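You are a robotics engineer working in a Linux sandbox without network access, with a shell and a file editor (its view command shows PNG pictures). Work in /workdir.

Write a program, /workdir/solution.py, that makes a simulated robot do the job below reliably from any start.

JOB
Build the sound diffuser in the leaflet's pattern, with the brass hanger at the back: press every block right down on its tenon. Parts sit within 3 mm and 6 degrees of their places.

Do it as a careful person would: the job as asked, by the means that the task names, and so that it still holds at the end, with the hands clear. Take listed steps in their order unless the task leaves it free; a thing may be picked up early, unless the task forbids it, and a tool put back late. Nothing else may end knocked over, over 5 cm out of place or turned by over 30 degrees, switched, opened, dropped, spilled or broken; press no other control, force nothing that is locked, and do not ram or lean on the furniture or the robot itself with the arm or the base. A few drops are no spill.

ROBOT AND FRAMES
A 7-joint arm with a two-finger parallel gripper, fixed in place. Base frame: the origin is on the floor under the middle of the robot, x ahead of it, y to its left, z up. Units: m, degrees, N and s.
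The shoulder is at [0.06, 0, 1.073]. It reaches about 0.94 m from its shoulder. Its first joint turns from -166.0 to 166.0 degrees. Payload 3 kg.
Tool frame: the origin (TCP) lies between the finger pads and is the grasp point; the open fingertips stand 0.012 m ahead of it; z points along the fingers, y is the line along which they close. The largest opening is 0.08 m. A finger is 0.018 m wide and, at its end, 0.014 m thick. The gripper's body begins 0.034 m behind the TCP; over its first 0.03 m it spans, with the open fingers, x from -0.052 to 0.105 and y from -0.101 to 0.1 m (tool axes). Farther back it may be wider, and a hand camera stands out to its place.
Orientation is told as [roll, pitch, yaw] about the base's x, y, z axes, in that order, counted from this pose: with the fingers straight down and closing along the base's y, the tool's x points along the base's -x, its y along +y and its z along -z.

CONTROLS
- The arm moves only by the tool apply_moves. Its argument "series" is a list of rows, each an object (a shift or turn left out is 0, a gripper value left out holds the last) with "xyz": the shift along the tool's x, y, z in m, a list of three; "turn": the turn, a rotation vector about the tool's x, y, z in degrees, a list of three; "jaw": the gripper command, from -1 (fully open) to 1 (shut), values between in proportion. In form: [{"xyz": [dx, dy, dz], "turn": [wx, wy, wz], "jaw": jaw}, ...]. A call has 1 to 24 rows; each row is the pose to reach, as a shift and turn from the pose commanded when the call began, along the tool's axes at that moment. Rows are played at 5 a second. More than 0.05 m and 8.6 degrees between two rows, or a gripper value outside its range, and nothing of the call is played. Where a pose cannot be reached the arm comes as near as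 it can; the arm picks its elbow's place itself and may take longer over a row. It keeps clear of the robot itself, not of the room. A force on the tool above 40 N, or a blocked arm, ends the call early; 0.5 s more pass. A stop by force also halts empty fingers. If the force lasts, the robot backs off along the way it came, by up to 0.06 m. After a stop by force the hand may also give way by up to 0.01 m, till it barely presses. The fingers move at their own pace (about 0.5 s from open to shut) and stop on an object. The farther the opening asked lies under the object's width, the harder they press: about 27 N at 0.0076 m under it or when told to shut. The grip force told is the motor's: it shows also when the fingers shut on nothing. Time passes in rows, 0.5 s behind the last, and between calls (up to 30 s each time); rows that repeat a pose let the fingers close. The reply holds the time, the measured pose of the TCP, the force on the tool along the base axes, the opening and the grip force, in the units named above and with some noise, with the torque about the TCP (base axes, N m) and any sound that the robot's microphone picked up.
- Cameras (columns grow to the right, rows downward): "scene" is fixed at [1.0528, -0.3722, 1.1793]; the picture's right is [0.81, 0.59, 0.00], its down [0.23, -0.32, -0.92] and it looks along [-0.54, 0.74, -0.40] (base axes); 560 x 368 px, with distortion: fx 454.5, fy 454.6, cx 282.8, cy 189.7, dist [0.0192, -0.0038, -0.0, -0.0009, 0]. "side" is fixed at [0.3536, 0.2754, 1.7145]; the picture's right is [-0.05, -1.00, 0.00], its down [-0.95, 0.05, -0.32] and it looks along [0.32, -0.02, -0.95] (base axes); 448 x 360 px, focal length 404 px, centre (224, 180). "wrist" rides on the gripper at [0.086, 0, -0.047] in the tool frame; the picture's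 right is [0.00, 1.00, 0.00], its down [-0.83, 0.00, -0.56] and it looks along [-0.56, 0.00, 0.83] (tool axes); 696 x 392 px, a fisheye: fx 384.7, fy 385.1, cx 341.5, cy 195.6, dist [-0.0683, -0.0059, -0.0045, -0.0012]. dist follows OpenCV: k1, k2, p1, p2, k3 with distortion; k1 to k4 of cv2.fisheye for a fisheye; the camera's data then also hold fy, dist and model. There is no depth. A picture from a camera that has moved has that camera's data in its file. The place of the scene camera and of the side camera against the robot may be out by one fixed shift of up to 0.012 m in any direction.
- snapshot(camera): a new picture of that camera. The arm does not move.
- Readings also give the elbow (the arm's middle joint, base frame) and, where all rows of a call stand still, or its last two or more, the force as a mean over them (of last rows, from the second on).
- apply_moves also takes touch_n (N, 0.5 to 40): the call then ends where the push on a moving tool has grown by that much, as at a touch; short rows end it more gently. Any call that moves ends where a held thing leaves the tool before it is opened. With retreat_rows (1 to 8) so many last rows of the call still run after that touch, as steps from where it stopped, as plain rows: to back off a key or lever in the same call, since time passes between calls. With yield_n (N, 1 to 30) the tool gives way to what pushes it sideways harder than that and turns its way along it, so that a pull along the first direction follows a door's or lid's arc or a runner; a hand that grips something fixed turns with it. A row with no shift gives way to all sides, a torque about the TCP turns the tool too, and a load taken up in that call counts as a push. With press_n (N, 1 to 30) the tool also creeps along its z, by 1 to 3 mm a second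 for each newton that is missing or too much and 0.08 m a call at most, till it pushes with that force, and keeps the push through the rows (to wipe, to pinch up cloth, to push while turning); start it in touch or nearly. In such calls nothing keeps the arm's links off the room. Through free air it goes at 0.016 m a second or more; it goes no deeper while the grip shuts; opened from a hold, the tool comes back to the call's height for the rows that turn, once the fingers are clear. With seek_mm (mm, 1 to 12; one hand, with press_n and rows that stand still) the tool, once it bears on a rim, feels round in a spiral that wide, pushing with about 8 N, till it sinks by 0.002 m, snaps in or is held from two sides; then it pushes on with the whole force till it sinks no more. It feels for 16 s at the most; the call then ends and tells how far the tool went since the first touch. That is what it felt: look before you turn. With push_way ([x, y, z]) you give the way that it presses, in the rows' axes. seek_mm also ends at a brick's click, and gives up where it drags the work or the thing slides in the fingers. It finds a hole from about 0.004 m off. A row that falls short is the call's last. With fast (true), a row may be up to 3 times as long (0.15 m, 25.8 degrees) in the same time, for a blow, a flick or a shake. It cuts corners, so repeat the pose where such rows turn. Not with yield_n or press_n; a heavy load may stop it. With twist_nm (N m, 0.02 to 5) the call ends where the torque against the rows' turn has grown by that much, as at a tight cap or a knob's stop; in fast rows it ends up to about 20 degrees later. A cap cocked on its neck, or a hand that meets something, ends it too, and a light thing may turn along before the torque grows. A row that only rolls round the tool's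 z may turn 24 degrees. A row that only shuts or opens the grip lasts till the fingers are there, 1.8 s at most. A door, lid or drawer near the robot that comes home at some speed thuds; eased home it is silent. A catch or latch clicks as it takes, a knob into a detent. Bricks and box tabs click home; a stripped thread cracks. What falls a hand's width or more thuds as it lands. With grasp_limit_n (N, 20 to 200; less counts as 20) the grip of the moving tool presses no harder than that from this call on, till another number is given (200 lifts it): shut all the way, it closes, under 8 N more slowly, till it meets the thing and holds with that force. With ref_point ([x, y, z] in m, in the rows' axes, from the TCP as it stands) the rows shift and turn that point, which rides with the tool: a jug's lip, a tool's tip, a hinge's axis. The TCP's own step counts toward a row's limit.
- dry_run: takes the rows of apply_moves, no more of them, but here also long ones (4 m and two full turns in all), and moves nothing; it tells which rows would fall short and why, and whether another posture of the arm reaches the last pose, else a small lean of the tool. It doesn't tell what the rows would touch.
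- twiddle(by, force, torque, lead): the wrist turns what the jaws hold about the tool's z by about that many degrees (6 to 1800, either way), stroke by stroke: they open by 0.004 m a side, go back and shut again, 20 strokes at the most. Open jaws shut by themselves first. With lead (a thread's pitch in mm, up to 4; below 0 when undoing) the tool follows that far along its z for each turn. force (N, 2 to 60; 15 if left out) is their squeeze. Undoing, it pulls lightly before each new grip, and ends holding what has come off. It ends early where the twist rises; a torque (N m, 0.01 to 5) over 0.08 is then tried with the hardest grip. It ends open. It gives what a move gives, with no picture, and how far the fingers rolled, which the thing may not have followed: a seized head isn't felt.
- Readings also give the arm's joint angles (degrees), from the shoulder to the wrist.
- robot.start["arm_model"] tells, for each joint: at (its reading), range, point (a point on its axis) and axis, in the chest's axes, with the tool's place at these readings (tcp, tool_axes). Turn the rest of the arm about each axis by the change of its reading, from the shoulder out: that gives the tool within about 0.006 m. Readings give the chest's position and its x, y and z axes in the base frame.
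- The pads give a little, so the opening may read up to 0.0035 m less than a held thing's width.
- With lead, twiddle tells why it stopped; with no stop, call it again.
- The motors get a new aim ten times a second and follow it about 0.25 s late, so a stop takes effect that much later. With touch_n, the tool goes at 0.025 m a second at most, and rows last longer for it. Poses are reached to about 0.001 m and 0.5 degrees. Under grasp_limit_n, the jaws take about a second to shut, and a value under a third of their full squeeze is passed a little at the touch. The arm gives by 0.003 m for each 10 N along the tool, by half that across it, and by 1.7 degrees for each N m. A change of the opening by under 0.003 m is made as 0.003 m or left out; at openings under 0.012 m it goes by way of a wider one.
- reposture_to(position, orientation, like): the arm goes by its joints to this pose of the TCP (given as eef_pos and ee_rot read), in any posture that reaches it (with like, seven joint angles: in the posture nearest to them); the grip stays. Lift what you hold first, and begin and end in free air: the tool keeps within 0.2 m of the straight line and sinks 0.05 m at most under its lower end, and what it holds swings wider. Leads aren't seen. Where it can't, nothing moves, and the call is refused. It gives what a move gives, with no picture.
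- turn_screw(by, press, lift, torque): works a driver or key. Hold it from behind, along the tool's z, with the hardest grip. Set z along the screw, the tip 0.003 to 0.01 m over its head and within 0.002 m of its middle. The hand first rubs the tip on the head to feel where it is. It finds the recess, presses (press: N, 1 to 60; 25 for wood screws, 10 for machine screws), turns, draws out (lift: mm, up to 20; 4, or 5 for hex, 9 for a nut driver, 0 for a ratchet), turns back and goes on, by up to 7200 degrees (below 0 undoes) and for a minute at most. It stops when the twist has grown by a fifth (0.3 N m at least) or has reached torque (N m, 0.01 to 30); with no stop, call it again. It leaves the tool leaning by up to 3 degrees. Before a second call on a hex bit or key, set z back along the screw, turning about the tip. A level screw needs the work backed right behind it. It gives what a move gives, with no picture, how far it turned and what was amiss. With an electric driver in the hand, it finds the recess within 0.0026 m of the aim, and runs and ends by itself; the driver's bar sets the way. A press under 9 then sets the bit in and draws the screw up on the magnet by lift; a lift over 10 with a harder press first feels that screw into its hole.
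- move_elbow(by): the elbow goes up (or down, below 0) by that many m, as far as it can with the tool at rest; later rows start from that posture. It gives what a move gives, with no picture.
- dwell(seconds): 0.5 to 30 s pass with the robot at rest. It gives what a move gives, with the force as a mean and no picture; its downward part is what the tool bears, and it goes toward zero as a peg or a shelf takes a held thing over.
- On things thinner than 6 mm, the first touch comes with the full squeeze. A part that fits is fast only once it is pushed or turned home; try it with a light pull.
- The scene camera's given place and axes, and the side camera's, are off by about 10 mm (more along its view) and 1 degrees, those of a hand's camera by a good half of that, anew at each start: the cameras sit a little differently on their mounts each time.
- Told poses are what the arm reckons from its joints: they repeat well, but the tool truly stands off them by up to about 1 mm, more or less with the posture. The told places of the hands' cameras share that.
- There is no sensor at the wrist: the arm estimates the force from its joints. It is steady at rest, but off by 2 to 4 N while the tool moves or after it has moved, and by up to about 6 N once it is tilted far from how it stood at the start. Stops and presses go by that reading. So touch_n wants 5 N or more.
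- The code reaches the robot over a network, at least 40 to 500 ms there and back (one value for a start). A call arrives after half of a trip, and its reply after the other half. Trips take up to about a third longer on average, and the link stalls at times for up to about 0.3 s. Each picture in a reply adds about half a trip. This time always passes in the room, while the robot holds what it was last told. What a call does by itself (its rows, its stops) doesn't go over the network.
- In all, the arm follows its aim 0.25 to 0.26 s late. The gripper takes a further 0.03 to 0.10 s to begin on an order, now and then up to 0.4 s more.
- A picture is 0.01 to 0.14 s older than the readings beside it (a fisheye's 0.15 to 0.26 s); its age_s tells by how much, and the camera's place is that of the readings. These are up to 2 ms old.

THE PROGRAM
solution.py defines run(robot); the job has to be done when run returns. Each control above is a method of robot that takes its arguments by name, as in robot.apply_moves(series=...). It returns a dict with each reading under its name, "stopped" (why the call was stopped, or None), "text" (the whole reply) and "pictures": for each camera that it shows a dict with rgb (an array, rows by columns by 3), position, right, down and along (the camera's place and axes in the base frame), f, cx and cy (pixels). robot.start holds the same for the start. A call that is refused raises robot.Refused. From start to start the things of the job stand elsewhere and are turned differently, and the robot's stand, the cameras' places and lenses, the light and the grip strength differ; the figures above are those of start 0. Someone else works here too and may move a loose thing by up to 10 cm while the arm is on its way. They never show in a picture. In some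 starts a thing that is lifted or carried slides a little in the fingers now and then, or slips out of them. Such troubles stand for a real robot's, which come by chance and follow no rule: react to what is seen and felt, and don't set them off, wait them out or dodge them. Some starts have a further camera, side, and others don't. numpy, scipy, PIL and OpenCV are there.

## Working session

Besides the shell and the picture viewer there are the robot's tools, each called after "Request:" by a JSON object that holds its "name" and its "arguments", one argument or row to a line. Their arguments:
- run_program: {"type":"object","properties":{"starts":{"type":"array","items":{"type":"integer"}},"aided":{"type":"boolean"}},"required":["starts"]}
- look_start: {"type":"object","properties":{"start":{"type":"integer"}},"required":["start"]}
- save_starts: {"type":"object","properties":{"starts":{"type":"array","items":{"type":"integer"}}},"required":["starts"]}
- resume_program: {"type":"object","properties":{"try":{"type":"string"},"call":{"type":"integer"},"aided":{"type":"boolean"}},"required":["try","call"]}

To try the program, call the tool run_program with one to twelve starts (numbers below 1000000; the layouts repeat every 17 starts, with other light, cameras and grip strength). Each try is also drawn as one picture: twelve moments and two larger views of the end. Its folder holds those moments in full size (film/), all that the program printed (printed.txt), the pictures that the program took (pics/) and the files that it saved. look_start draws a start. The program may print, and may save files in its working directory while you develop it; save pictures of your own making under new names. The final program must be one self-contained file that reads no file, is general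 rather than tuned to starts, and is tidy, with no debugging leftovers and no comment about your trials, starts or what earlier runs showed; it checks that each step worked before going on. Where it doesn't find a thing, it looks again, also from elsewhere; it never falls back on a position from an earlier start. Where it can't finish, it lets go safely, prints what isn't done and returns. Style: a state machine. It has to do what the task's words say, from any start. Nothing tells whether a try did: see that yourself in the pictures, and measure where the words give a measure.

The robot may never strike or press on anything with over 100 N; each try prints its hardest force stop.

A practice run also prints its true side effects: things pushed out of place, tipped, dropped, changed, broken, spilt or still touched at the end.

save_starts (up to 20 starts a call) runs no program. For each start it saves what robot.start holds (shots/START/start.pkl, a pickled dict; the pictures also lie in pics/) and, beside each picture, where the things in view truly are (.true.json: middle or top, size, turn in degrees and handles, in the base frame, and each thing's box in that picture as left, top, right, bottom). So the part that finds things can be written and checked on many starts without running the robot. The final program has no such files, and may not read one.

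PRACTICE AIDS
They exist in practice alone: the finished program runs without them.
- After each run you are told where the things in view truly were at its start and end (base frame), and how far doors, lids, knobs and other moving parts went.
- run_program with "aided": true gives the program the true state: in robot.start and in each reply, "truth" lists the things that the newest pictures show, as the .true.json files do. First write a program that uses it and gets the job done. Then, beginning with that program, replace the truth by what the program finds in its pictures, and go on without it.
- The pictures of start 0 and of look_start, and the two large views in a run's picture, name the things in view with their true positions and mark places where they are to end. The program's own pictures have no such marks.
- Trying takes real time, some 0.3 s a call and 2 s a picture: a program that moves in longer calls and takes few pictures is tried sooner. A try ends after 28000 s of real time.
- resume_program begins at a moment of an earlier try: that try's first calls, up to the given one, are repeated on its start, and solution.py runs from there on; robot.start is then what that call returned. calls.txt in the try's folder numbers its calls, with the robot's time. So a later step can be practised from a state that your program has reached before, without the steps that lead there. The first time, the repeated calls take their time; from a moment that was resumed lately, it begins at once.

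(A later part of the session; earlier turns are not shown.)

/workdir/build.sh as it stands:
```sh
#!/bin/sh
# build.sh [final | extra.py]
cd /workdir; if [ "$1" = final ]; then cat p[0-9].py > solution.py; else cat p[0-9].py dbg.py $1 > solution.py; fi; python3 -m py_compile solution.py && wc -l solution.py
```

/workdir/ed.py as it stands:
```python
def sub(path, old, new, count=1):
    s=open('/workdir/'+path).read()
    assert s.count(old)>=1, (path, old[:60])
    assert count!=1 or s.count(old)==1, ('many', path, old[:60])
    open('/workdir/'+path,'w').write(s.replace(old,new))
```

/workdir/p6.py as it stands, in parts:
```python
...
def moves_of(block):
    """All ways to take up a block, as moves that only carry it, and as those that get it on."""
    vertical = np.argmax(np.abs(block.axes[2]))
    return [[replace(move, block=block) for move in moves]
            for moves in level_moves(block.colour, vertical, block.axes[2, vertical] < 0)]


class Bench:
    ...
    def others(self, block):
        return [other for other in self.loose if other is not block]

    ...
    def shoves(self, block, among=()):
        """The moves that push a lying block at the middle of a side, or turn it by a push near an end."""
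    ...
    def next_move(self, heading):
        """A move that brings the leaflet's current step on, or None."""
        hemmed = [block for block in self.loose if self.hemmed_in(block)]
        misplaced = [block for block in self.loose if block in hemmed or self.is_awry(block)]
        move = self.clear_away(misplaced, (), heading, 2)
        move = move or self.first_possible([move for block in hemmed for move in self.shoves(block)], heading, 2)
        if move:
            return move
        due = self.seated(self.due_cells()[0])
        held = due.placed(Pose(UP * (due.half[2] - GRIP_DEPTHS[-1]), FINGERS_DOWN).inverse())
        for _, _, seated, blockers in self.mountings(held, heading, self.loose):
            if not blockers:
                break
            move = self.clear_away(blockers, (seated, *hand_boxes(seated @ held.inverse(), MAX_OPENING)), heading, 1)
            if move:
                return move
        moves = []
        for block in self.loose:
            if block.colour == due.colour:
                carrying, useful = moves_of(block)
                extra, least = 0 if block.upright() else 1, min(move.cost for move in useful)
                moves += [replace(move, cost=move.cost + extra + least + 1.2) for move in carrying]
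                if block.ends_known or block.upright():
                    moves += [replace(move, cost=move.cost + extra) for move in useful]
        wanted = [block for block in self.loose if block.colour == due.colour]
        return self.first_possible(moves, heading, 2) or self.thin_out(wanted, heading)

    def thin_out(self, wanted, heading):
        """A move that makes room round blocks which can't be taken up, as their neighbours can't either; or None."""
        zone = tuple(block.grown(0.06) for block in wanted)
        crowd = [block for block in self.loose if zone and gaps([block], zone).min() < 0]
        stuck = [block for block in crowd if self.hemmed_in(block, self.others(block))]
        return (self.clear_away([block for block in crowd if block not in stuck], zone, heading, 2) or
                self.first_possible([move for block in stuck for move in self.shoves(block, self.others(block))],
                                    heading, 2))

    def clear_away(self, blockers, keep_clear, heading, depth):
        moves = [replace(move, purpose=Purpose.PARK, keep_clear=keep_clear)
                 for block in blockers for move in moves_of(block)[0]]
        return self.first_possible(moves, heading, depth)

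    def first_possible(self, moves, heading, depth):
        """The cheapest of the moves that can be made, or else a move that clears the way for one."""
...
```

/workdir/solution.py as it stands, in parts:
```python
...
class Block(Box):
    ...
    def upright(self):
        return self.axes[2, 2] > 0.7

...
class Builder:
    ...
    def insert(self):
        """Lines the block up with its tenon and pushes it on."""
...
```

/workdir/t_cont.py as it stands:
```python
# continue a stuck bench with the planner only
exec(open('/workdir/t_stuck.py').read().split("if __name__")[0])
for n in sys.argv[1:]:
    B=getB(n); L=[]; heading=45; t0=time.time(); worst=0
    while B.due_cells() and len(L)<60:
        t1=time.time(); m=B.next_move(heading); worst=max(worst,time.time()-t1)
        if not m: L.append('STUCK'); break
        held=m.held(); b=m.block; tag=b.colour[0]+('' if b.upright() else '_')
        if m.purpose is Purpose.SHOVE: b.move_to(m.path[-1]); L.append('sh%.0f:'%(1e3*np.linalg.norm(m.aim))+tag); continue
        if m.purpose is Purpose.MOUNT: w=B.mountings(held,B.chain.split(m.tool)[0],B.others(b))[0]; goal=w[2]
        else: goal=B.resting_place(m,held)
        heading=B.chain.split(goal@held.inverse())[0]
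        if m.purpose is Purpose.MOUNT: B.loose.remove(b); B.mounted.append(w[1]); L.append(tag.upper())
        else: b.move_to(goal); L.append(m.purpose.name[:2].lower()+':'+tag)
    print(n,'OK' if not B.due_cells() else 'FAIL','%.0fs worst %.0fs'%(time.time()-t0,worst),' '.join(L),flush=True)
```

```bash
cd /workdir && sleep 575; cat /tmp/m1.txt /tmp/m2.txt | awk '{print $3}' | sort | uniq -c; sed -n 1,235p p0.py
```

```text
      6 
      1 FAIL
     57 OK
      1 and
      1 for
      1 half_a),
      1 heading=45;
      2 in
      6 line
      1 object
      1 recent
"""Builds the sound diffuser shown on the leaflet, using the hand camera alone.

The program finds the base, calibrates the camera on it, reads the pattern and surveys the blocks.
It then mounts them in the leaflet's order, short to tall. Blocks that are in the hand's way are
parked, and lying ones are stood up first. Units are metres, newtons and, for angles, degrees.
"""
import functools
import itertools
from dataclasses import dataclass, field, replace
from enum import Enum, auto

import cv2
import numpy as np
from scipy.ndimage import gaussian_filter
from scipy.optimize import least_squares, minimize
from scipy.spatial.transform import Rotation

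# The kit. The colours stand in the order of the leaflet's steps.
HEIGHTS = {"black": 0.030, "teal": 0.055, "cream": 0.080, "orange": 0.105}
BLOCK_WIDTH, BEVEL = 0.045, 0.0003
MORTISE_WIDTH = 0.016
BASE_WIDTH, BASE_THICKNESS = 0.204, 0.018
GRID, PITCH = 4, 0.048
TENON_WIDTH, TENON_HEIGHT = 0.016, 0.014
MAT_THICKNESS = 0.008
WORK_AREA = ((-0.52, 0.54), (-0.25, 0.28))  # to the right of and behind the base's middle
BENCH_HEIGHTS = np.arange(0.70, 0.84, 0.02)

# Redness, blueness and lightness against the base's wood, and their spreads. All bare wood is "cream".
TINTS = {"black": ((-0.19, 0.27, -1.30), (0.09, 0.11, 0.50)),
         "teal": ((-0.82, 0.31, -0.70), (0.13, 0.07, 0.60)),
         "cream": ((-0.07, 0.06, 0.00), (0.06, 0.10, 0.52)),
         "orange": ((0.28, -0.52, -0.50), (0.08, 0.24, 0.60)),
         "mat": ((-0.51, 0.19, -0.55), (0.04, 0.04, 0.35)),
         "paper": ((-0.22, 0.36, 0.30), (0.04, 0.06, 0.25))}

# The hand, in the tool frame.
MAX_OPENING = 0.08
RELEASE_OPENING = BLOCK_WIDTH + 0.006
FINGERTIP = 0.012
CAMERA_PLACE = np.array([0.0858, 0.0, -0.0473])
CAMERA_SLANT = 34.2
CAMERA_HOUSING = np.array([(0.093, 0.0, -0.0675), (0.0135, 0.015, 0.0125)])  # its middle and half sizes
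FINGER_PARTS = [((-0.0095, 0.000, -0.012), (0.0095, 0.0145, FINGERTIP)),
                ((-0.0105, 0.004, -0.022), (0.0105, 0.0210, -0.010)),
                ((-0.0105, 0.008, -0.036), (0.0105, 0.0270, -0.020))]
HAND_PARTS = [((-0.025, -0.101, -0.047), (0.025, 0.101, -0.034)),
              ((-0.034, -0.104, -0.105), (0.034, 0.104, -0.047)),
              ((-0.053, -0.017, -0.090), (-0.028, 0.017, -0.043)),
              ((0.030, -0.007, -0.105), (0.085, 0.007, -0.065)),
              ((-0.046, -0.104, -0.145), (0.046, 0.104, -0.100)),
              ((-0.050, -0.050, -0.260), (0.050, 0.050, -0.145))]
FINGERS_DOWN = np.diag([-1.0, 1.0, -1.0])
UP = np.array([0.0, 0.0, 1.0])


# ---------------------------------------------------------------------------------------------
# Geometry
# ---------------------------------------------------------------------------------------------

def unit(vector):
    return vector / np.linalg.norm(vector, axis=-1, keepdims=True)


def turn(rotation_vector):
    """The matrix of a rotation vector given in degrees."""
    return cv2.Rodrigues(np.radians(np.asarray(rotation_vector, float)))[0]


def turn_between(axes_from, axes_to):
    """The rotation vector, in degrees about the base axes, that takes one frame to another."""
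    return Rotation.from_matrix(axes_to @ axes_from.T).as_rotvec(degrees=True)


def swing(direction_from, direction_to):
    """The shortest rotation vector that takes one unit vector to another."""
    axis = np.cross(direction_from, direction_to)
    sine = np.linalg.norm(axis)
    return axis * np.degrees(np.arctan2(sine, direction_from @ direction_to)) / max(sine, 1e-12)


def heading_of(vector):
    return np.degrees(np.arctan2(vector[1], vector[0]))


def towards(heading):
    return np.array([np.cos(np.radians(heading)), np.sin(np.radians(heading)), 0.0])


def wrap(angle, period=360.0):
    return (angle + period / 2) % period - period / 2


def lattice(*ranges):
    """All combinations of the given coordinates, one to a row."""
    return np.stack(np.meshgrid(*ranges, indexing="ij"), -1).reshape(-1, len(ranges))


@dataclass(eq=False)
class Pose:
    """A frame: its origin, and its axes as the columns of a matrix."""
    origin: np.ndarray
    axes: np.ndarray

    def to_world(self, points):
        return np.asarray(points) @ self.axes.T + self.origin

    def to_local(self, points):
        return (np.asarray(points) - self.origin) @ self.axes

    def __matmul__(self, other):
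        return Pose(self.to_world(other.origin), self.axes @ other.axes)

    def inverse(self):
        return Pose(-self.origin @ self.axes, self.axes.T)

    def moved(self, shift=(0, 0, 0), rotation=(0, 0, 0)):
        """Shifted, and turned about its own origin, both in base axes."""
        return replace(self, origin=self.origin + shift, axes=turn(rotation) @ self.axes)

    def raised(self, height):
        return self.moved(UP * height)


@dataclass(eq=False)
class Box(Pose):
    half: np.ndarray

    def placed(self, pose):
        return replace(self, origin=pose.origin, axes=pose.axes)

    def carried_by(self, frame):
        """This box, given in a frame, in the world."""
        return self.placed(frame @ self)

    def grown(self, margin):
        return replace(self, half=self.half + margin)

    def corners(self):
        return self.to_world(lattice((-1, 1), (-1, 1), (-1, 1)) * self.half)

    def rise(self):
        """Half of its extent along the vertical."""
        return np.abs(self.axes[2]) @ self.half

    def contains(self, points, margin=0.0):
        return (np.abs(self.to_local(points)) <= self.half + margin).all(-1)


def gaps(boxes, others, sweep=(0, 0, 0)):
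    """At least how far each box, swept along a vector, stays from each other one; below 0 they overlap."""
    def stacked(group):
        return (np.array([box.origin for box in group]), np.array([box.axes.T for box in group]),
                np.array([box.half for box in group]))

    (origin_a, axes_a, half_a), (origin_b, axes_b, half_b) = stacked(boxes), stacked(others)
    half_sweep = np.asarray(sweep) / 2
    offsets = origin_a[:, None] + half_sweep - origin_b
    span_a, span_b = (half_a[:, None] @ np.abs(axes_a)), (half_b[:, None] @ np.abs(axes_b))[:, 0]
    result = (np.abs(offsets) - span_a - span_b - np.abs(half_sweep)).max(-1)
    a, b = np.nonzero(result < 0.03)
    crossed = np.cross(axes_a[a, :, None], axes_b[b, None]).reshape(-1, 9, 3)
    ways = unit(np.concatenate([axes_a[a], axes_b[b], crossed + 1e-9], 1))
    apart = np.abs(ways @ offsets[a, b, :, None])
    apart -= np.abs(ways @ axes_a[a].swapaxes(1, 2)) @ half_a[a, :, None]
    apart -= np.abs(ways @ axes_b[b].swapaxes(1, 2)) @ half_b[b, :, None]
    result[a, b] = np.maximum(result[a, b], (apart[..., 0] - np.abs(ways @ half_sweep)).max(-1))
    return result


def lift_needed(boxes, obstacles, direction, sweep=(0, 0, 0), clearance=0.02):
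    """How far the boxes, swept along a vector, have to go in a direction to keep clear of the obstacles."""
    lift = 0.0
    while True:
        lifted = [replace(box, origin=box.origin + lift * direction) for box in boxes]
        lack = clearance - gaps(lifted, obstacles, sweep).min()
        if lack <= 0:
            return lift
        lift += max(lack, clearance / 2)


def box_between(low, high, frame=None):
    """The box with these opposite corners in a frame."""
    low, high = np.array(low, float), np.array(high, float)
    box = Box((low + high) / 2, np.eye(3), np.abs(high - low) / 2)
    return box if frame is None else box.carried_by(frame)


@dataclass(eq=False)
class Block(Box):
    """Its z axis runs from the mortise to the top, once ends_known says that this was seen."""
    colour: str
    ends_known: bool = False
    setbacks: int = 0

    @classmethod
    def of(cls, colour, origin, axes):
        half = np.array([BLOCK_WIDTH, BLOCK_WIDTH, HEIGHTS[colour]]) / 2
        return cls(np.array(origin, float), axes, half, colour)

    def move_to(self, pose):
        self.origin, self.axes = pose.origin, Rotation.from_matrix(pose.axes).as_matrix()

    def upright(self):
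        return self.axes[2, 2] > 0.7

    def lean(self):
        """The rotation vector that would lay its lowest face level."""
        k = np.argmax(np.abs(self.axes[2]))
        return swing(self.axes[:, k] * np.sign(self.axes[2, k]), UP)

    def pushed(self, way, lever, distance):
        """About where a lying block gets to when pushed this far, by lever to the right of its middle."""
        spread = (self.half[1:] ** 2).sum() / 3
        return self.moved(way * distance * spread / (spread + lever ** 2),
                          UP * np.degrees(distance * lever / (spread + lever ** 2)))


def tool_axes(heading, pitch=0.0):
    """The tool's axes with the camera facing along heading; pitch leans the hand that way."""
    return turn(UP * heading) @ turn([0, pitch, 0]) @ FINGERS_DOWN


def fingertips_at(point, heading, pitch):
    """The pose in which the shut fingers have their lowest part at a point."""
    axes = tool_axes(heading, pitch)
    return Pose(point - axes @ [-0.008 * np.sign(pitch), 0, FINGERTIP], axes)


def way_up(tool):
    """The direction nearest to straight up in which the fingers slide off a block."""
    return unit(UP - tool.axes[2, 1] * tool.axes[:, 1])


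def finger_boxes(tool, opening):
```

```bash
cd /workdir && grep -v " OK " /tmp/m1.txt /tmp/m2.txt | cut -c1-220; wc -l /tmp/m1.txt /tmp/m2.txt; pgrep -af t_monte
```

```text
/tmp/m1.txt:122 start202 FAIL 32 156s pa:o_ B B !b pa:t !b B pr:b_ pr:b_ B T pa:c pa:c_ T !o !c T pr:t_ ~t_ pr:t_ !t T !c !c pr:c_ C pa:o pr:c_ pr:c_ C pa:o_ STUCK  | o(243,-80)r0.61 o(-229,170)r0.73 c_(-167,-82)r0.47 c_
/tmp/m2.txt:Traceback (most recent call last):
/tmp/m2.txt:  File "/workdir/t_monte.py", line 47, in <module>
/tmp/m2.txt:    for s in range(int(sys.argv[1]),int(sys.argv[2])): sim(s)
/tmp/m2.txt:                                                       ~~~^^^
/tmp/m2.txt:  File "/workdir/t_monte.py", line 25, in sim
/tmp/m2.txt:    run,B,rng=make(seed); L=[]; heading=45; t0=time.time(); moved=rng.integers(0,30); slip=rng.choice([0,.15])
/tmp/m2.txt:              ~~~~^^^^^^
/tmp/m2.txt:  File "/workdir/t_monte.py", line 22, in make
/tmp/m2.txt:    for col,at in later: B.loose.append(place(B,rng,col,at,.012,col!='black',B.loose))
/tmp/m2.txt:                                        ~~~~~^^^^^^^^^^^^^^^^^^^^^^^^^^^^^^^^^^^^^^^^
/tmp/m2.txt:  File "/workdir/t_monte.py", line 13, in place
/tmp/m2.txt:    if gaps([b],[B.leaflet]+B.assembly()+others).min()>0.001 and B.ground.edge_distance(b.origin)>.015 and (on or gaps([b],[B.ground.mat])[0,0]>0): return b
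/tmp/m2.txt:       ~~~~^^^^^^^^^^^^^^^^^^^^^^^^^^^^^^^^^^^^^
/tmp/m2.txt:  File "/workdir/p0.py", line 156, in gaps
/tmp/m2.txt:    (origin_a, axes_a, half_a), (origin_b, axes_b, half_b) = stacked(boxes), stacked(others)
/tmp/m2.txt:                                                                             ~~~~~~~^^^^^^^^
/tmp/m2.txt:  File "/workdir/p0.py", line 153, in stacked
/tmp/m2.txt:    return (np.array([box.origin for box in group]), np.array([box.axes.T for box in group]),
/tmp/m2.txt:                      ^^^^^^^^^^
/tmp/m2.txt:AttributeError: 'NoneType' object has no attribute 'origin'
  37 /tmp/m1.txt
  41 /tmp/m2.txt
  78 total
```

```bash
cd /workdir; ls; ls runs | tail -3; ls runs/$(ls runs | tail -1)
```

```text
__pycache__
bak1
bak2
bak3
build.sh
calib_exp.py
collect.py
dbg.py
dev.py
ed.py
exp.py
fa.py
inj.py
lib0.py
p0.py
p1.py
p2.py
p3.py
p4.py
p5.py
p6.py
p7.py
pics
pp.py
rep.py
rp.py
runs
sb.sh
sheet.py
shots
solution.py
start0
t_awry.py
t_col.py
t_cont.py
t_dbg.py
t_dbg2.py
t_drop.py
t_end.py
t_ends.py
t_find.py
t_lab.py
t_leaf.py
t_monte.py
t_plan.py
t_press.py
t_prop.py
t_route.py
t_shove.py
t_stuck.py
t_survey.py
v
x0.npy
022_start419
022_start420
022_start421
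calls.txt
film
film.png
log.txt
pics
printed.txt
rec.pkl
solution.py
states.pkl
```

```bash
cd /workdir && cat p3.py p5.py
```

```text
# ---------------------------------------------------------------------------------------------
# The base. Its frame lies in the middle of its top: u to the right, v towards the hanger.
# ---------------------------------------------------------------------------------------------

def base_box(base):
    return box_between((-BASE_WIDTH / 2, -BASE_WIDTH / 2, -BASE_THICKNESS), (BASE_WIDTH / 2, BASE_WIDTH / 2, 0), base)


def cell_pose(base, cell):
    """The foot of a tenon. Rows count from the hanger, columns from the left."""
    row, column = np.array(cell) - (GRID - 1) / 2
    return base @ Pose(np.array([column * PITCH, -row * PITCH, 0.0]), np.eye(3))


def rim_edges(base, view, boxes=()):
    """The base's top edges where they stand clear against the mat, or its own side."""
    eye = base.to_local(view.eye.origin)
    spots = np.linspace(-0.96, 0.96, 25) * BASE_WIDTH / 2
    points, directions, weights = [], [], []
    for heading in (0, 90, 180, 270):
        out, along = towards(heading), towards(heading + 90)
        facing = (eye @ out - BASE_WIDTH / 2) / eye[2]
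        if not 0 < facing < 0.2:
            points.append(out * BASE_WIDTH / 2 + spots[:, None] * along - UP * 2 * BEVEL)
            directions += [base.axes @ along] * len(spots)
            weights += [1.0 if facing <= 0 else 0.25] * len(spots)
    points = base.to_world(np.vstack(points))
    seen = view.sees(points, boxes, 0.002)
    return points[seen], np.array(directions)[seen], np.array(weights)[seen]


def bare_edges(base, view):
    """The edges of the empty base: its rim, and the far top edges of its tenons."""
    middles = lattice(*[(np.arange(GRID) - (GRID - 1) / 2) * PITCH] * 2, [TENON_HEIGHT])
    spots = np.array([[-0.25], [0], [0.25]]) * TENON_WIDTH
    found = [rim_edges(base, view)]
    for heading in (0, 90, 180, 270):
        out, along = towards(heading), towards(heading + 90)
        far = middles[(base.to_local(view.eye.origin) - middles) @ out < 0]
        points = base.to_world(far[:, None] + out * (TENON_WIDTH / 2 - 2 * BEVEL) + spots * along).reshape(-1, 3)
        points = points[view.sees(points)]
        found.append((points, np.tile(base.axes @ along, (len(points), 1)), np.full(len(points), 0.5)))
    return tuple(np.concatenate(part) for part in zip(*found))


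def align_base(base, view):
    """The empty base as one view shows it, given roughly where it is; None if the view doesn't bear it out."""
    ray = unit(view.eye.origin - base.origin)
    fits = [fit(base.moved(ray * nearer), bare_edges, [view], freedom_of(0.010, 0.010, 0.012, yaw=4))
            for nearer in (0, -0.022, 0.022)]
    shares, counts = np.array([support(fitted, bare_edges, [view]) for fitted in fits]).T
    best = np.argmax(shares * counts / (counts + 10))
    return fits[best] if shares[best] > 0.55 and counts[best] > 30 else None


def spot_base(view):
    """Looks for a wooden square on green with a brass tab at one side. Gives its frame or None."""
    cell = 0.004
    span = np.arange(-0.5, 0.5, cell)
    offsets = np.arange(-34, 35) * cell
    eye = view.eye
    wood_redness = np.percentile(tint(view.image)[..., 0] - view.camera.cast[0], 65)
    best_score, best = 0.0, None
    for height in BENCH_HEIGHTS:
        aim = eye.origin + eye.axes[:, 2] * (height - eye.origin[2]) / eye.axes[2, 2]
        points = plan_points(Pose(aim, np.eye(3)), span, span)
        seen, redness = view.sees(points), view.tints(points)[..., 0] - wood_redness
        wood, green = np.float32(seen & (redness > -0.16)), np.float32(seen & (redness < -0.24))
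        for heading in range(0, 90, 5):
            c, s = towards(heading)[:2]
            ring = np.maximum(np.abs(c * offsets + s * offsets[:, None]), np.abs(c * offsets[:, None] - s * offsets))
            ring -= BASE_WIDTH / 2
            inside = np.float32(ring < 0) * (1 + 4 * (ring > -0.012))
            outside = np.float32((ring > 0.002) & (ring < 0.018))
            score = cv2.filter2D(wood, -1, inside / inside.sum()) * cv2.filter2D(green, -1, outside / outside.sum())
            if score.max() > best_score:
                best_score = score.max()
                best = Pose(points.reshape(-1, 3)[score.argmax()], turn(UP * heading))
    base = best_score > 0.4 and align_base(best, view)
    if not base:
        return None
    sides = [base.moved(rotation=UP * heading) for heading in (0, 90, 180, 270)]
    tab = lattice((-0.014, -0.009, 0.009, 0.014), BASE_WIDTH / 2 + np.array([0.010, 0.014, 0.018]), [-0.014])
    yellowness = [-np.percentile(view.tints(side.to_world(tab))[:, 1], 30) for side in sides]
    order = np.argsort(yellowness)
    return sides[order[-1]] if yellowness[order[-1]] - yellowness[order[-2]] > 0.2 else None


def calibrate(camera, base, views):
    """Finds the camera's true place on the hand, and its colour cast, together with the base's pose.

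    Gives the base, or None where the views don't agree on it.
    """
    def unpack(x):
        camera.mount = Pose(x[:3] / 1000, turn(x[3:6]))
        return base.moved(x[6:9] / 1000, UP * x[9])

    x = np.zeros(10)
    settled = [align_base(unpack(x), view) for view in views]
    for spread in (1.5, 1.5, 1.0):
        matches = []
        for view, seen_as in zip(views, settled):
            share, count = support(seen_as, rim_edges, [view]) if seen_as else (0, 0)
            if share > 0.5 and count > 20:
                points, directions, weights = rim_edges(seen_as, view)
                edges = Edges(view, points, directions, 4.0)
                offsets, contrast = edges.nearest(spread)
                matches.append((view, seen_as.to_local(points), edges.pixels + edges.normals * offsets[:, None],
                                edges.normals * np.sqrt(weights * clarity(contrast))[:, None]))
        if len(matches) < 3:
            return None

        def misses(x):
            frame = unpack(x)
            found = [((view.project(frame.to_world(points)) - pixels) * normals).sum(1)
                     for view, points, pixels, normals in matches]
            return np.concatenate(found + [x[:3] / 10, x[3:6]])

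        result = least_squares(misses, x, loss="soft_l1", f_scale=0.4)
        x = result.x
        settled = [unpack(x)] * len(views)
    board = settled[0].to_world(lattice(*[np.linspace(-0.44, 0.44, 15) * BASE_WIDTH] * 2, [0]))
    camera.cast = camera.cast + np.median(np.vstack([view.tints(board)[view.sees(board)] for view in views]), 0)
    return settled[0] if np.percentile(np.abs(result.fun), 70) < 0.6 else None



# ---------------------------------------------------------------------------------------------
# The leaflet and the bench
# ---------------------------------------------------------------------------------------------

def mean_picture(views, points, others):
    """The median tint that the views show at a grid of points; nan where fewer than two see it."""
    tints = np.array([np.where(view.sees(points, others, 0.004)[..., None], view.tints(points), np.nan)
                      for view in views])
    count = np.isfinite(tints[..., :1]).sum(0)
    middle = np.take_along_axis(np.sort(tints, 0), (count // 2)[None], 0)[0]
    return np.where(count >= 2, middle, np.nan)


def print_detail(view):
    """The picture's light and dark marks where they lie on paper, and 0 elsewhere."""
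    tints = tint(view.image) - view.camera.cast
    clear = view.sees(view.eye.origin + view.all_rays(), view.hand, 0.006)
    paper = cv2.morphologyEx(np.uint8(looks_like(tints, "paper")), cv2.MORPH_OPEN, np.ones((5, 5)))
    paper = cv2.morphologyEx(paper, cv2.MORPH_CLOSE, np.ones((75, 75))) * clear
    fine, coarse = (cv2.GaussianBlur(tints[..., 2], (0, 0), blur) for blur in (2.5, 10))
    return np.float32((fine - coarse) * paper)


def find_leaflet(views, base):
    """The leaflet with its stand, as a box whose y runs up the card and whose z faces the reader, or None.

    The card lies in that plane behind the base on which the views' prints agree.
    """
    details = sorted(((view, print_detail(view)) for view in views), key=lambda entry: -np.abs(entry[1]).sum())[:5]

    def plane(x):
        return base @ Pose(np.array([0, x[0] / 1000, -BASE_THICKNESS - MAT_THICKNESS]),
                           turn(UP * x[1]) @ turn([x[2], 0, 0]))

    def discord(x, step):
        points = plan_points(plane(x), np.arange(-0.3, 0.3, step), np.arange(0.005, 0.18, step))
        marks = np.array([view.sample(view.project(points), detail) for view, detail in details])
        energy = (marks ** 2).sum(0)
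        return (energy - marks.sum(0) ** 2).sum() / ((energy * ((marks != 0).sum(0) - 1)).sum() + 0.001 / step ** 2)

    rough = min(lattice(range(120, 300, 7), range(-20, 21, 4), range(40, 81, 8)), key=lambda x: discord(x, 0.013))
    fine = minimize(discord, rough, (0.005,), "Nelder-Mead",
                    options={"initial_simplex": rough + 4 * np.eye(4, 3), "xatol": 0.1})
    if fine.fun > -0.6:
        return None
    card, xs = plane(fine.x), np.arange(-0.5, 0.5, 0.004)
    paper = looks_like(mean_picture(views, plan_points(card, xs, np.arange(0.004, 0.1, 0.004)), []), "paper")
    xs = xs[paper.mean(0) > 0.5]
    if len(xs) < 2:
        return None
    return box_between((xs[0] - 0.005, -0.01, -0.15), (xs[-1] + 0.005, 0.75 * np.ptp(xs), 0.003), card)


def read_pattern(views, leaflet, others):
    """The colour of each cell in the leaflet's square picture of the finished diffuser, or None."""
    step = 0.0015
    half_x, half_y, half_z = leaflet.half
    tints = mean_picture(views, plan_points(leaflet, np.arange(-half_x, half_x, step),
                                            np.arange(half_y, -half_y, -step), half_z - 0.003), others)
    paper = looks_like(tints, "paper")
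    coloured = np.uint8(np.isfinite(tints[..., 0]) & ~paper)
    solid = coloured
    for operation, size in ((cv2.MORPH_OPEN, 3), (cv2.MORPH_CLOSE, 3), (cv2.MORPH_OPEN, 17)):
        solid = cv2.morphologyEx(solid, operation, np.ones((size, size)))
    for left, top, width, height, area in cv2.connectedComponentsWithStats(solid)[2][1:]:
        if area < 0.9 * width * height or abs(width - height) > 0.12 * width:
            continue
        pattern = {}
        for cell in itertools.product(range(GRID), repeat=2):
            middle = [top, left] + (0.5 + (np.array(cell) - (GRID - 1) / 2) * PITCH / BASE_WIDTH) * [height, width]
            row, column = middle.astype(int)
            patch = tints[row - 2:row + 3, column - 2:column + 3]
            pattern.update({cell: colour for colour in HEIGHTS if looks_like(patch, colour).mean() > 0.7})
        tab_on_top = coloured[top - 3, left + width // 2 - 3:left + width // 2 + 4].mean() > 0.5
        if tab_on_top and all(list(pattern.values()).count(colour) == GRID for colour in HEIGHTS):
            return pattern
    return None


class Ground:
    """The mat, and the bare table around it, where a block can be put down."""
    CELL = 0.004

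    def __init__(self, views, base, others):
        self.frame = base
        self.us, self.vs = (np.arange(low, high, self.CELL) for low, high in WORK_AREA)
        points = plan_points(base, self.us, self.vs, -BASE_THICKNESS)
        green = np.uint8(looks_like(mean_picture(views, points, others), "mat"))
        green = cv2.morphologyEx(green, cv2.MORPH_OPEN, np.ones((3, 3))) > 0
        middle, size, heading = cv2.minAreaRect(np.float32(points[green][:, :2]))
        self.mat_top = points[0, 0, 2]
        self.table_top = self.mat_top - MAT_THICKNESS
        self.mat = Box(np.r_[middle, self.table_top], turn(UP * heading), np.r_[np.array(size) / 2, MAT_THICKNESS])
        self.table = Box(np.r_[middle, self.table_top - 0.05], base.axes, np.array([1.0, 1.0, 0.05]))
        tints = mean_picture(views, points - UP * MAT_THICKNESS, others)
        wood, on_mat = looks_like(tints, "cream"), self.mat.contains(points, 0.012)
        lit = wood & (tints[..., 2] > np.median(tints[wood][:, 2]) - 0.22)
        parts = cv2.connectedComponents(cv2.morphologyEx(np.uint8(lit | on_mat), cv2.MORPH_OPEN, np.ones((7, 7))))[1]
        outline = cv2.convexHull(cv2.findNonZero(np.uint8(parts == np.median(parts[on_mat]))))
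        table = cv2.fillConvexPoly(np.zeros(parts.shape, np.uint8), outline, 1)
        firm = cv2.morphologyEx(table * (wood | on_mat | np.isnan(tints[..., 0])), cv2.MORPH_CLOSE, np.ones((3, 3)))
        self.to_edge = cv2.distanceTransform(np.pad(firm, 1), cv2.DIST_L2, 3)[1:-1, 1:-1] * self.CELL

    def edge_distance(self, points):
        """How far the points lie inside the firm and bare ground."""
        u, v, _ = np.moveaxis(self.frame.to_local(points), -1, 0)
        return self.to_edge[np.searchsorted(self.vs[:-1], v), np.searchsorted(self.us[:-1], u)]

    def rest(self, block):
        """The level block set down at its place, or None where it wouldn't stand firm."""
        corners = block.corners()
        if self.edge_distance(corners).min() < 0.016:
            return None
        block = block.raised(self.mat_top + block.rise() - block.origin[2])
        if (np.abs(self.mat.to_local(corners))[:, :2] < self.mat.half[:2] - 0.002).all():
            return block
        block = block.raised(-MAT_THICKNESS)
        return block if gaps([block], [self.mat])[0, 0] > 0.007 else None
```

```bash
cd /workdir && export OMP_NUM_THREADS=1 && cat > /tmp/e2.py <<'EOF'
import sys; sys.path.insert(0,'/workdir')
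from ed import sub
sub('p6.py','''        """A move that makes room round blocks which can't be taken up, as their neighbours can't either; or None."""''',
'''        """A move that makes room round the wanted blocks where they lie too crowded to be taken up, or None."""''')
sub('p6.py','''        return (self.clear_away([block for block in crowd if block not in stuck], zone, heading, 2) or
                self.first_possible([move for block in stuck for move in self.shoves(block, self.others(block))],
                                    heading, 2))
''','''        shoves = (move for block in stuck for move in self.shoves(block, self.others(block)))
        return (self.clear_away([block for block in crowd if block not in stuck], zone, heading, 2)
                or self.first_possible(shoves, heading, 2))
''')
sub('p6.py','''        moves = []
        for block in self.loose:
            if block.colour == due.colour:
                carrying, useful = moves_of(block)
                extra, least = 0 if block.upright() else 1, min(move.cost for move in useful)
                moves += [replace(move, cost=move.cost + extra + least + 1.2) for move in carrying]
                if block.ends_known or block.upright():
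                    moves += [replace(move, cost=move.cost + extra) for move in useful]
        wanted = [block for block in self.loose if block.colour == due.colour]
''','''        wanted, moves = [block for block in self.loose if block.colour == due.colour], []
        for block in wanted:
            carrying, useful = moves_of(block)
            extra, least = 0 if block.upright() else 1, min(move.cost for move in useful)
            moves += [replace(move, cost=move.cost + extra + least + 1.2) for move in carrying]
            if block.ends_known or block.upright():
                moves += [replace(move, cost=move.cost + extra) for move in useful]
''')
EOF
python /tmp/e2.py && python t_cont.py 97 19 && ./build.sh final && awk 'length>120' solution.py | wc -l && python -m pyflakes solution.py 2>&1 | head; grep -n "open(\|pickle\|truth\|import " solution.py; grep -v " OK " /tmp/m1.txt | cut -c1-60; pkill -f t_monte
```

```text
97 OK 21s worst 15s sh54:c_ pr:c_ C pr:c_ C O O O O
19 OK 6s worst 2s sh84:c_ pr:c_ pr:c_ C O O O O
1982 solution.py
0
python3.13: No module named pyflakes
7:import functools
8:import itertools
9:from dataclasses import dataclass, field, replace
10:from enum import Enum, auto
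12:import cv2
13:import numpy as np
14:from scipy.ndimage import gaussian_filter
15:from scipy.optimize import least_squares, minimize
16:from scipy.spatial.transform import Rotation
122 start202 FAIL 32 156s pa:o_ B B !b pa:t !b B pr:b_ pr:b_
```

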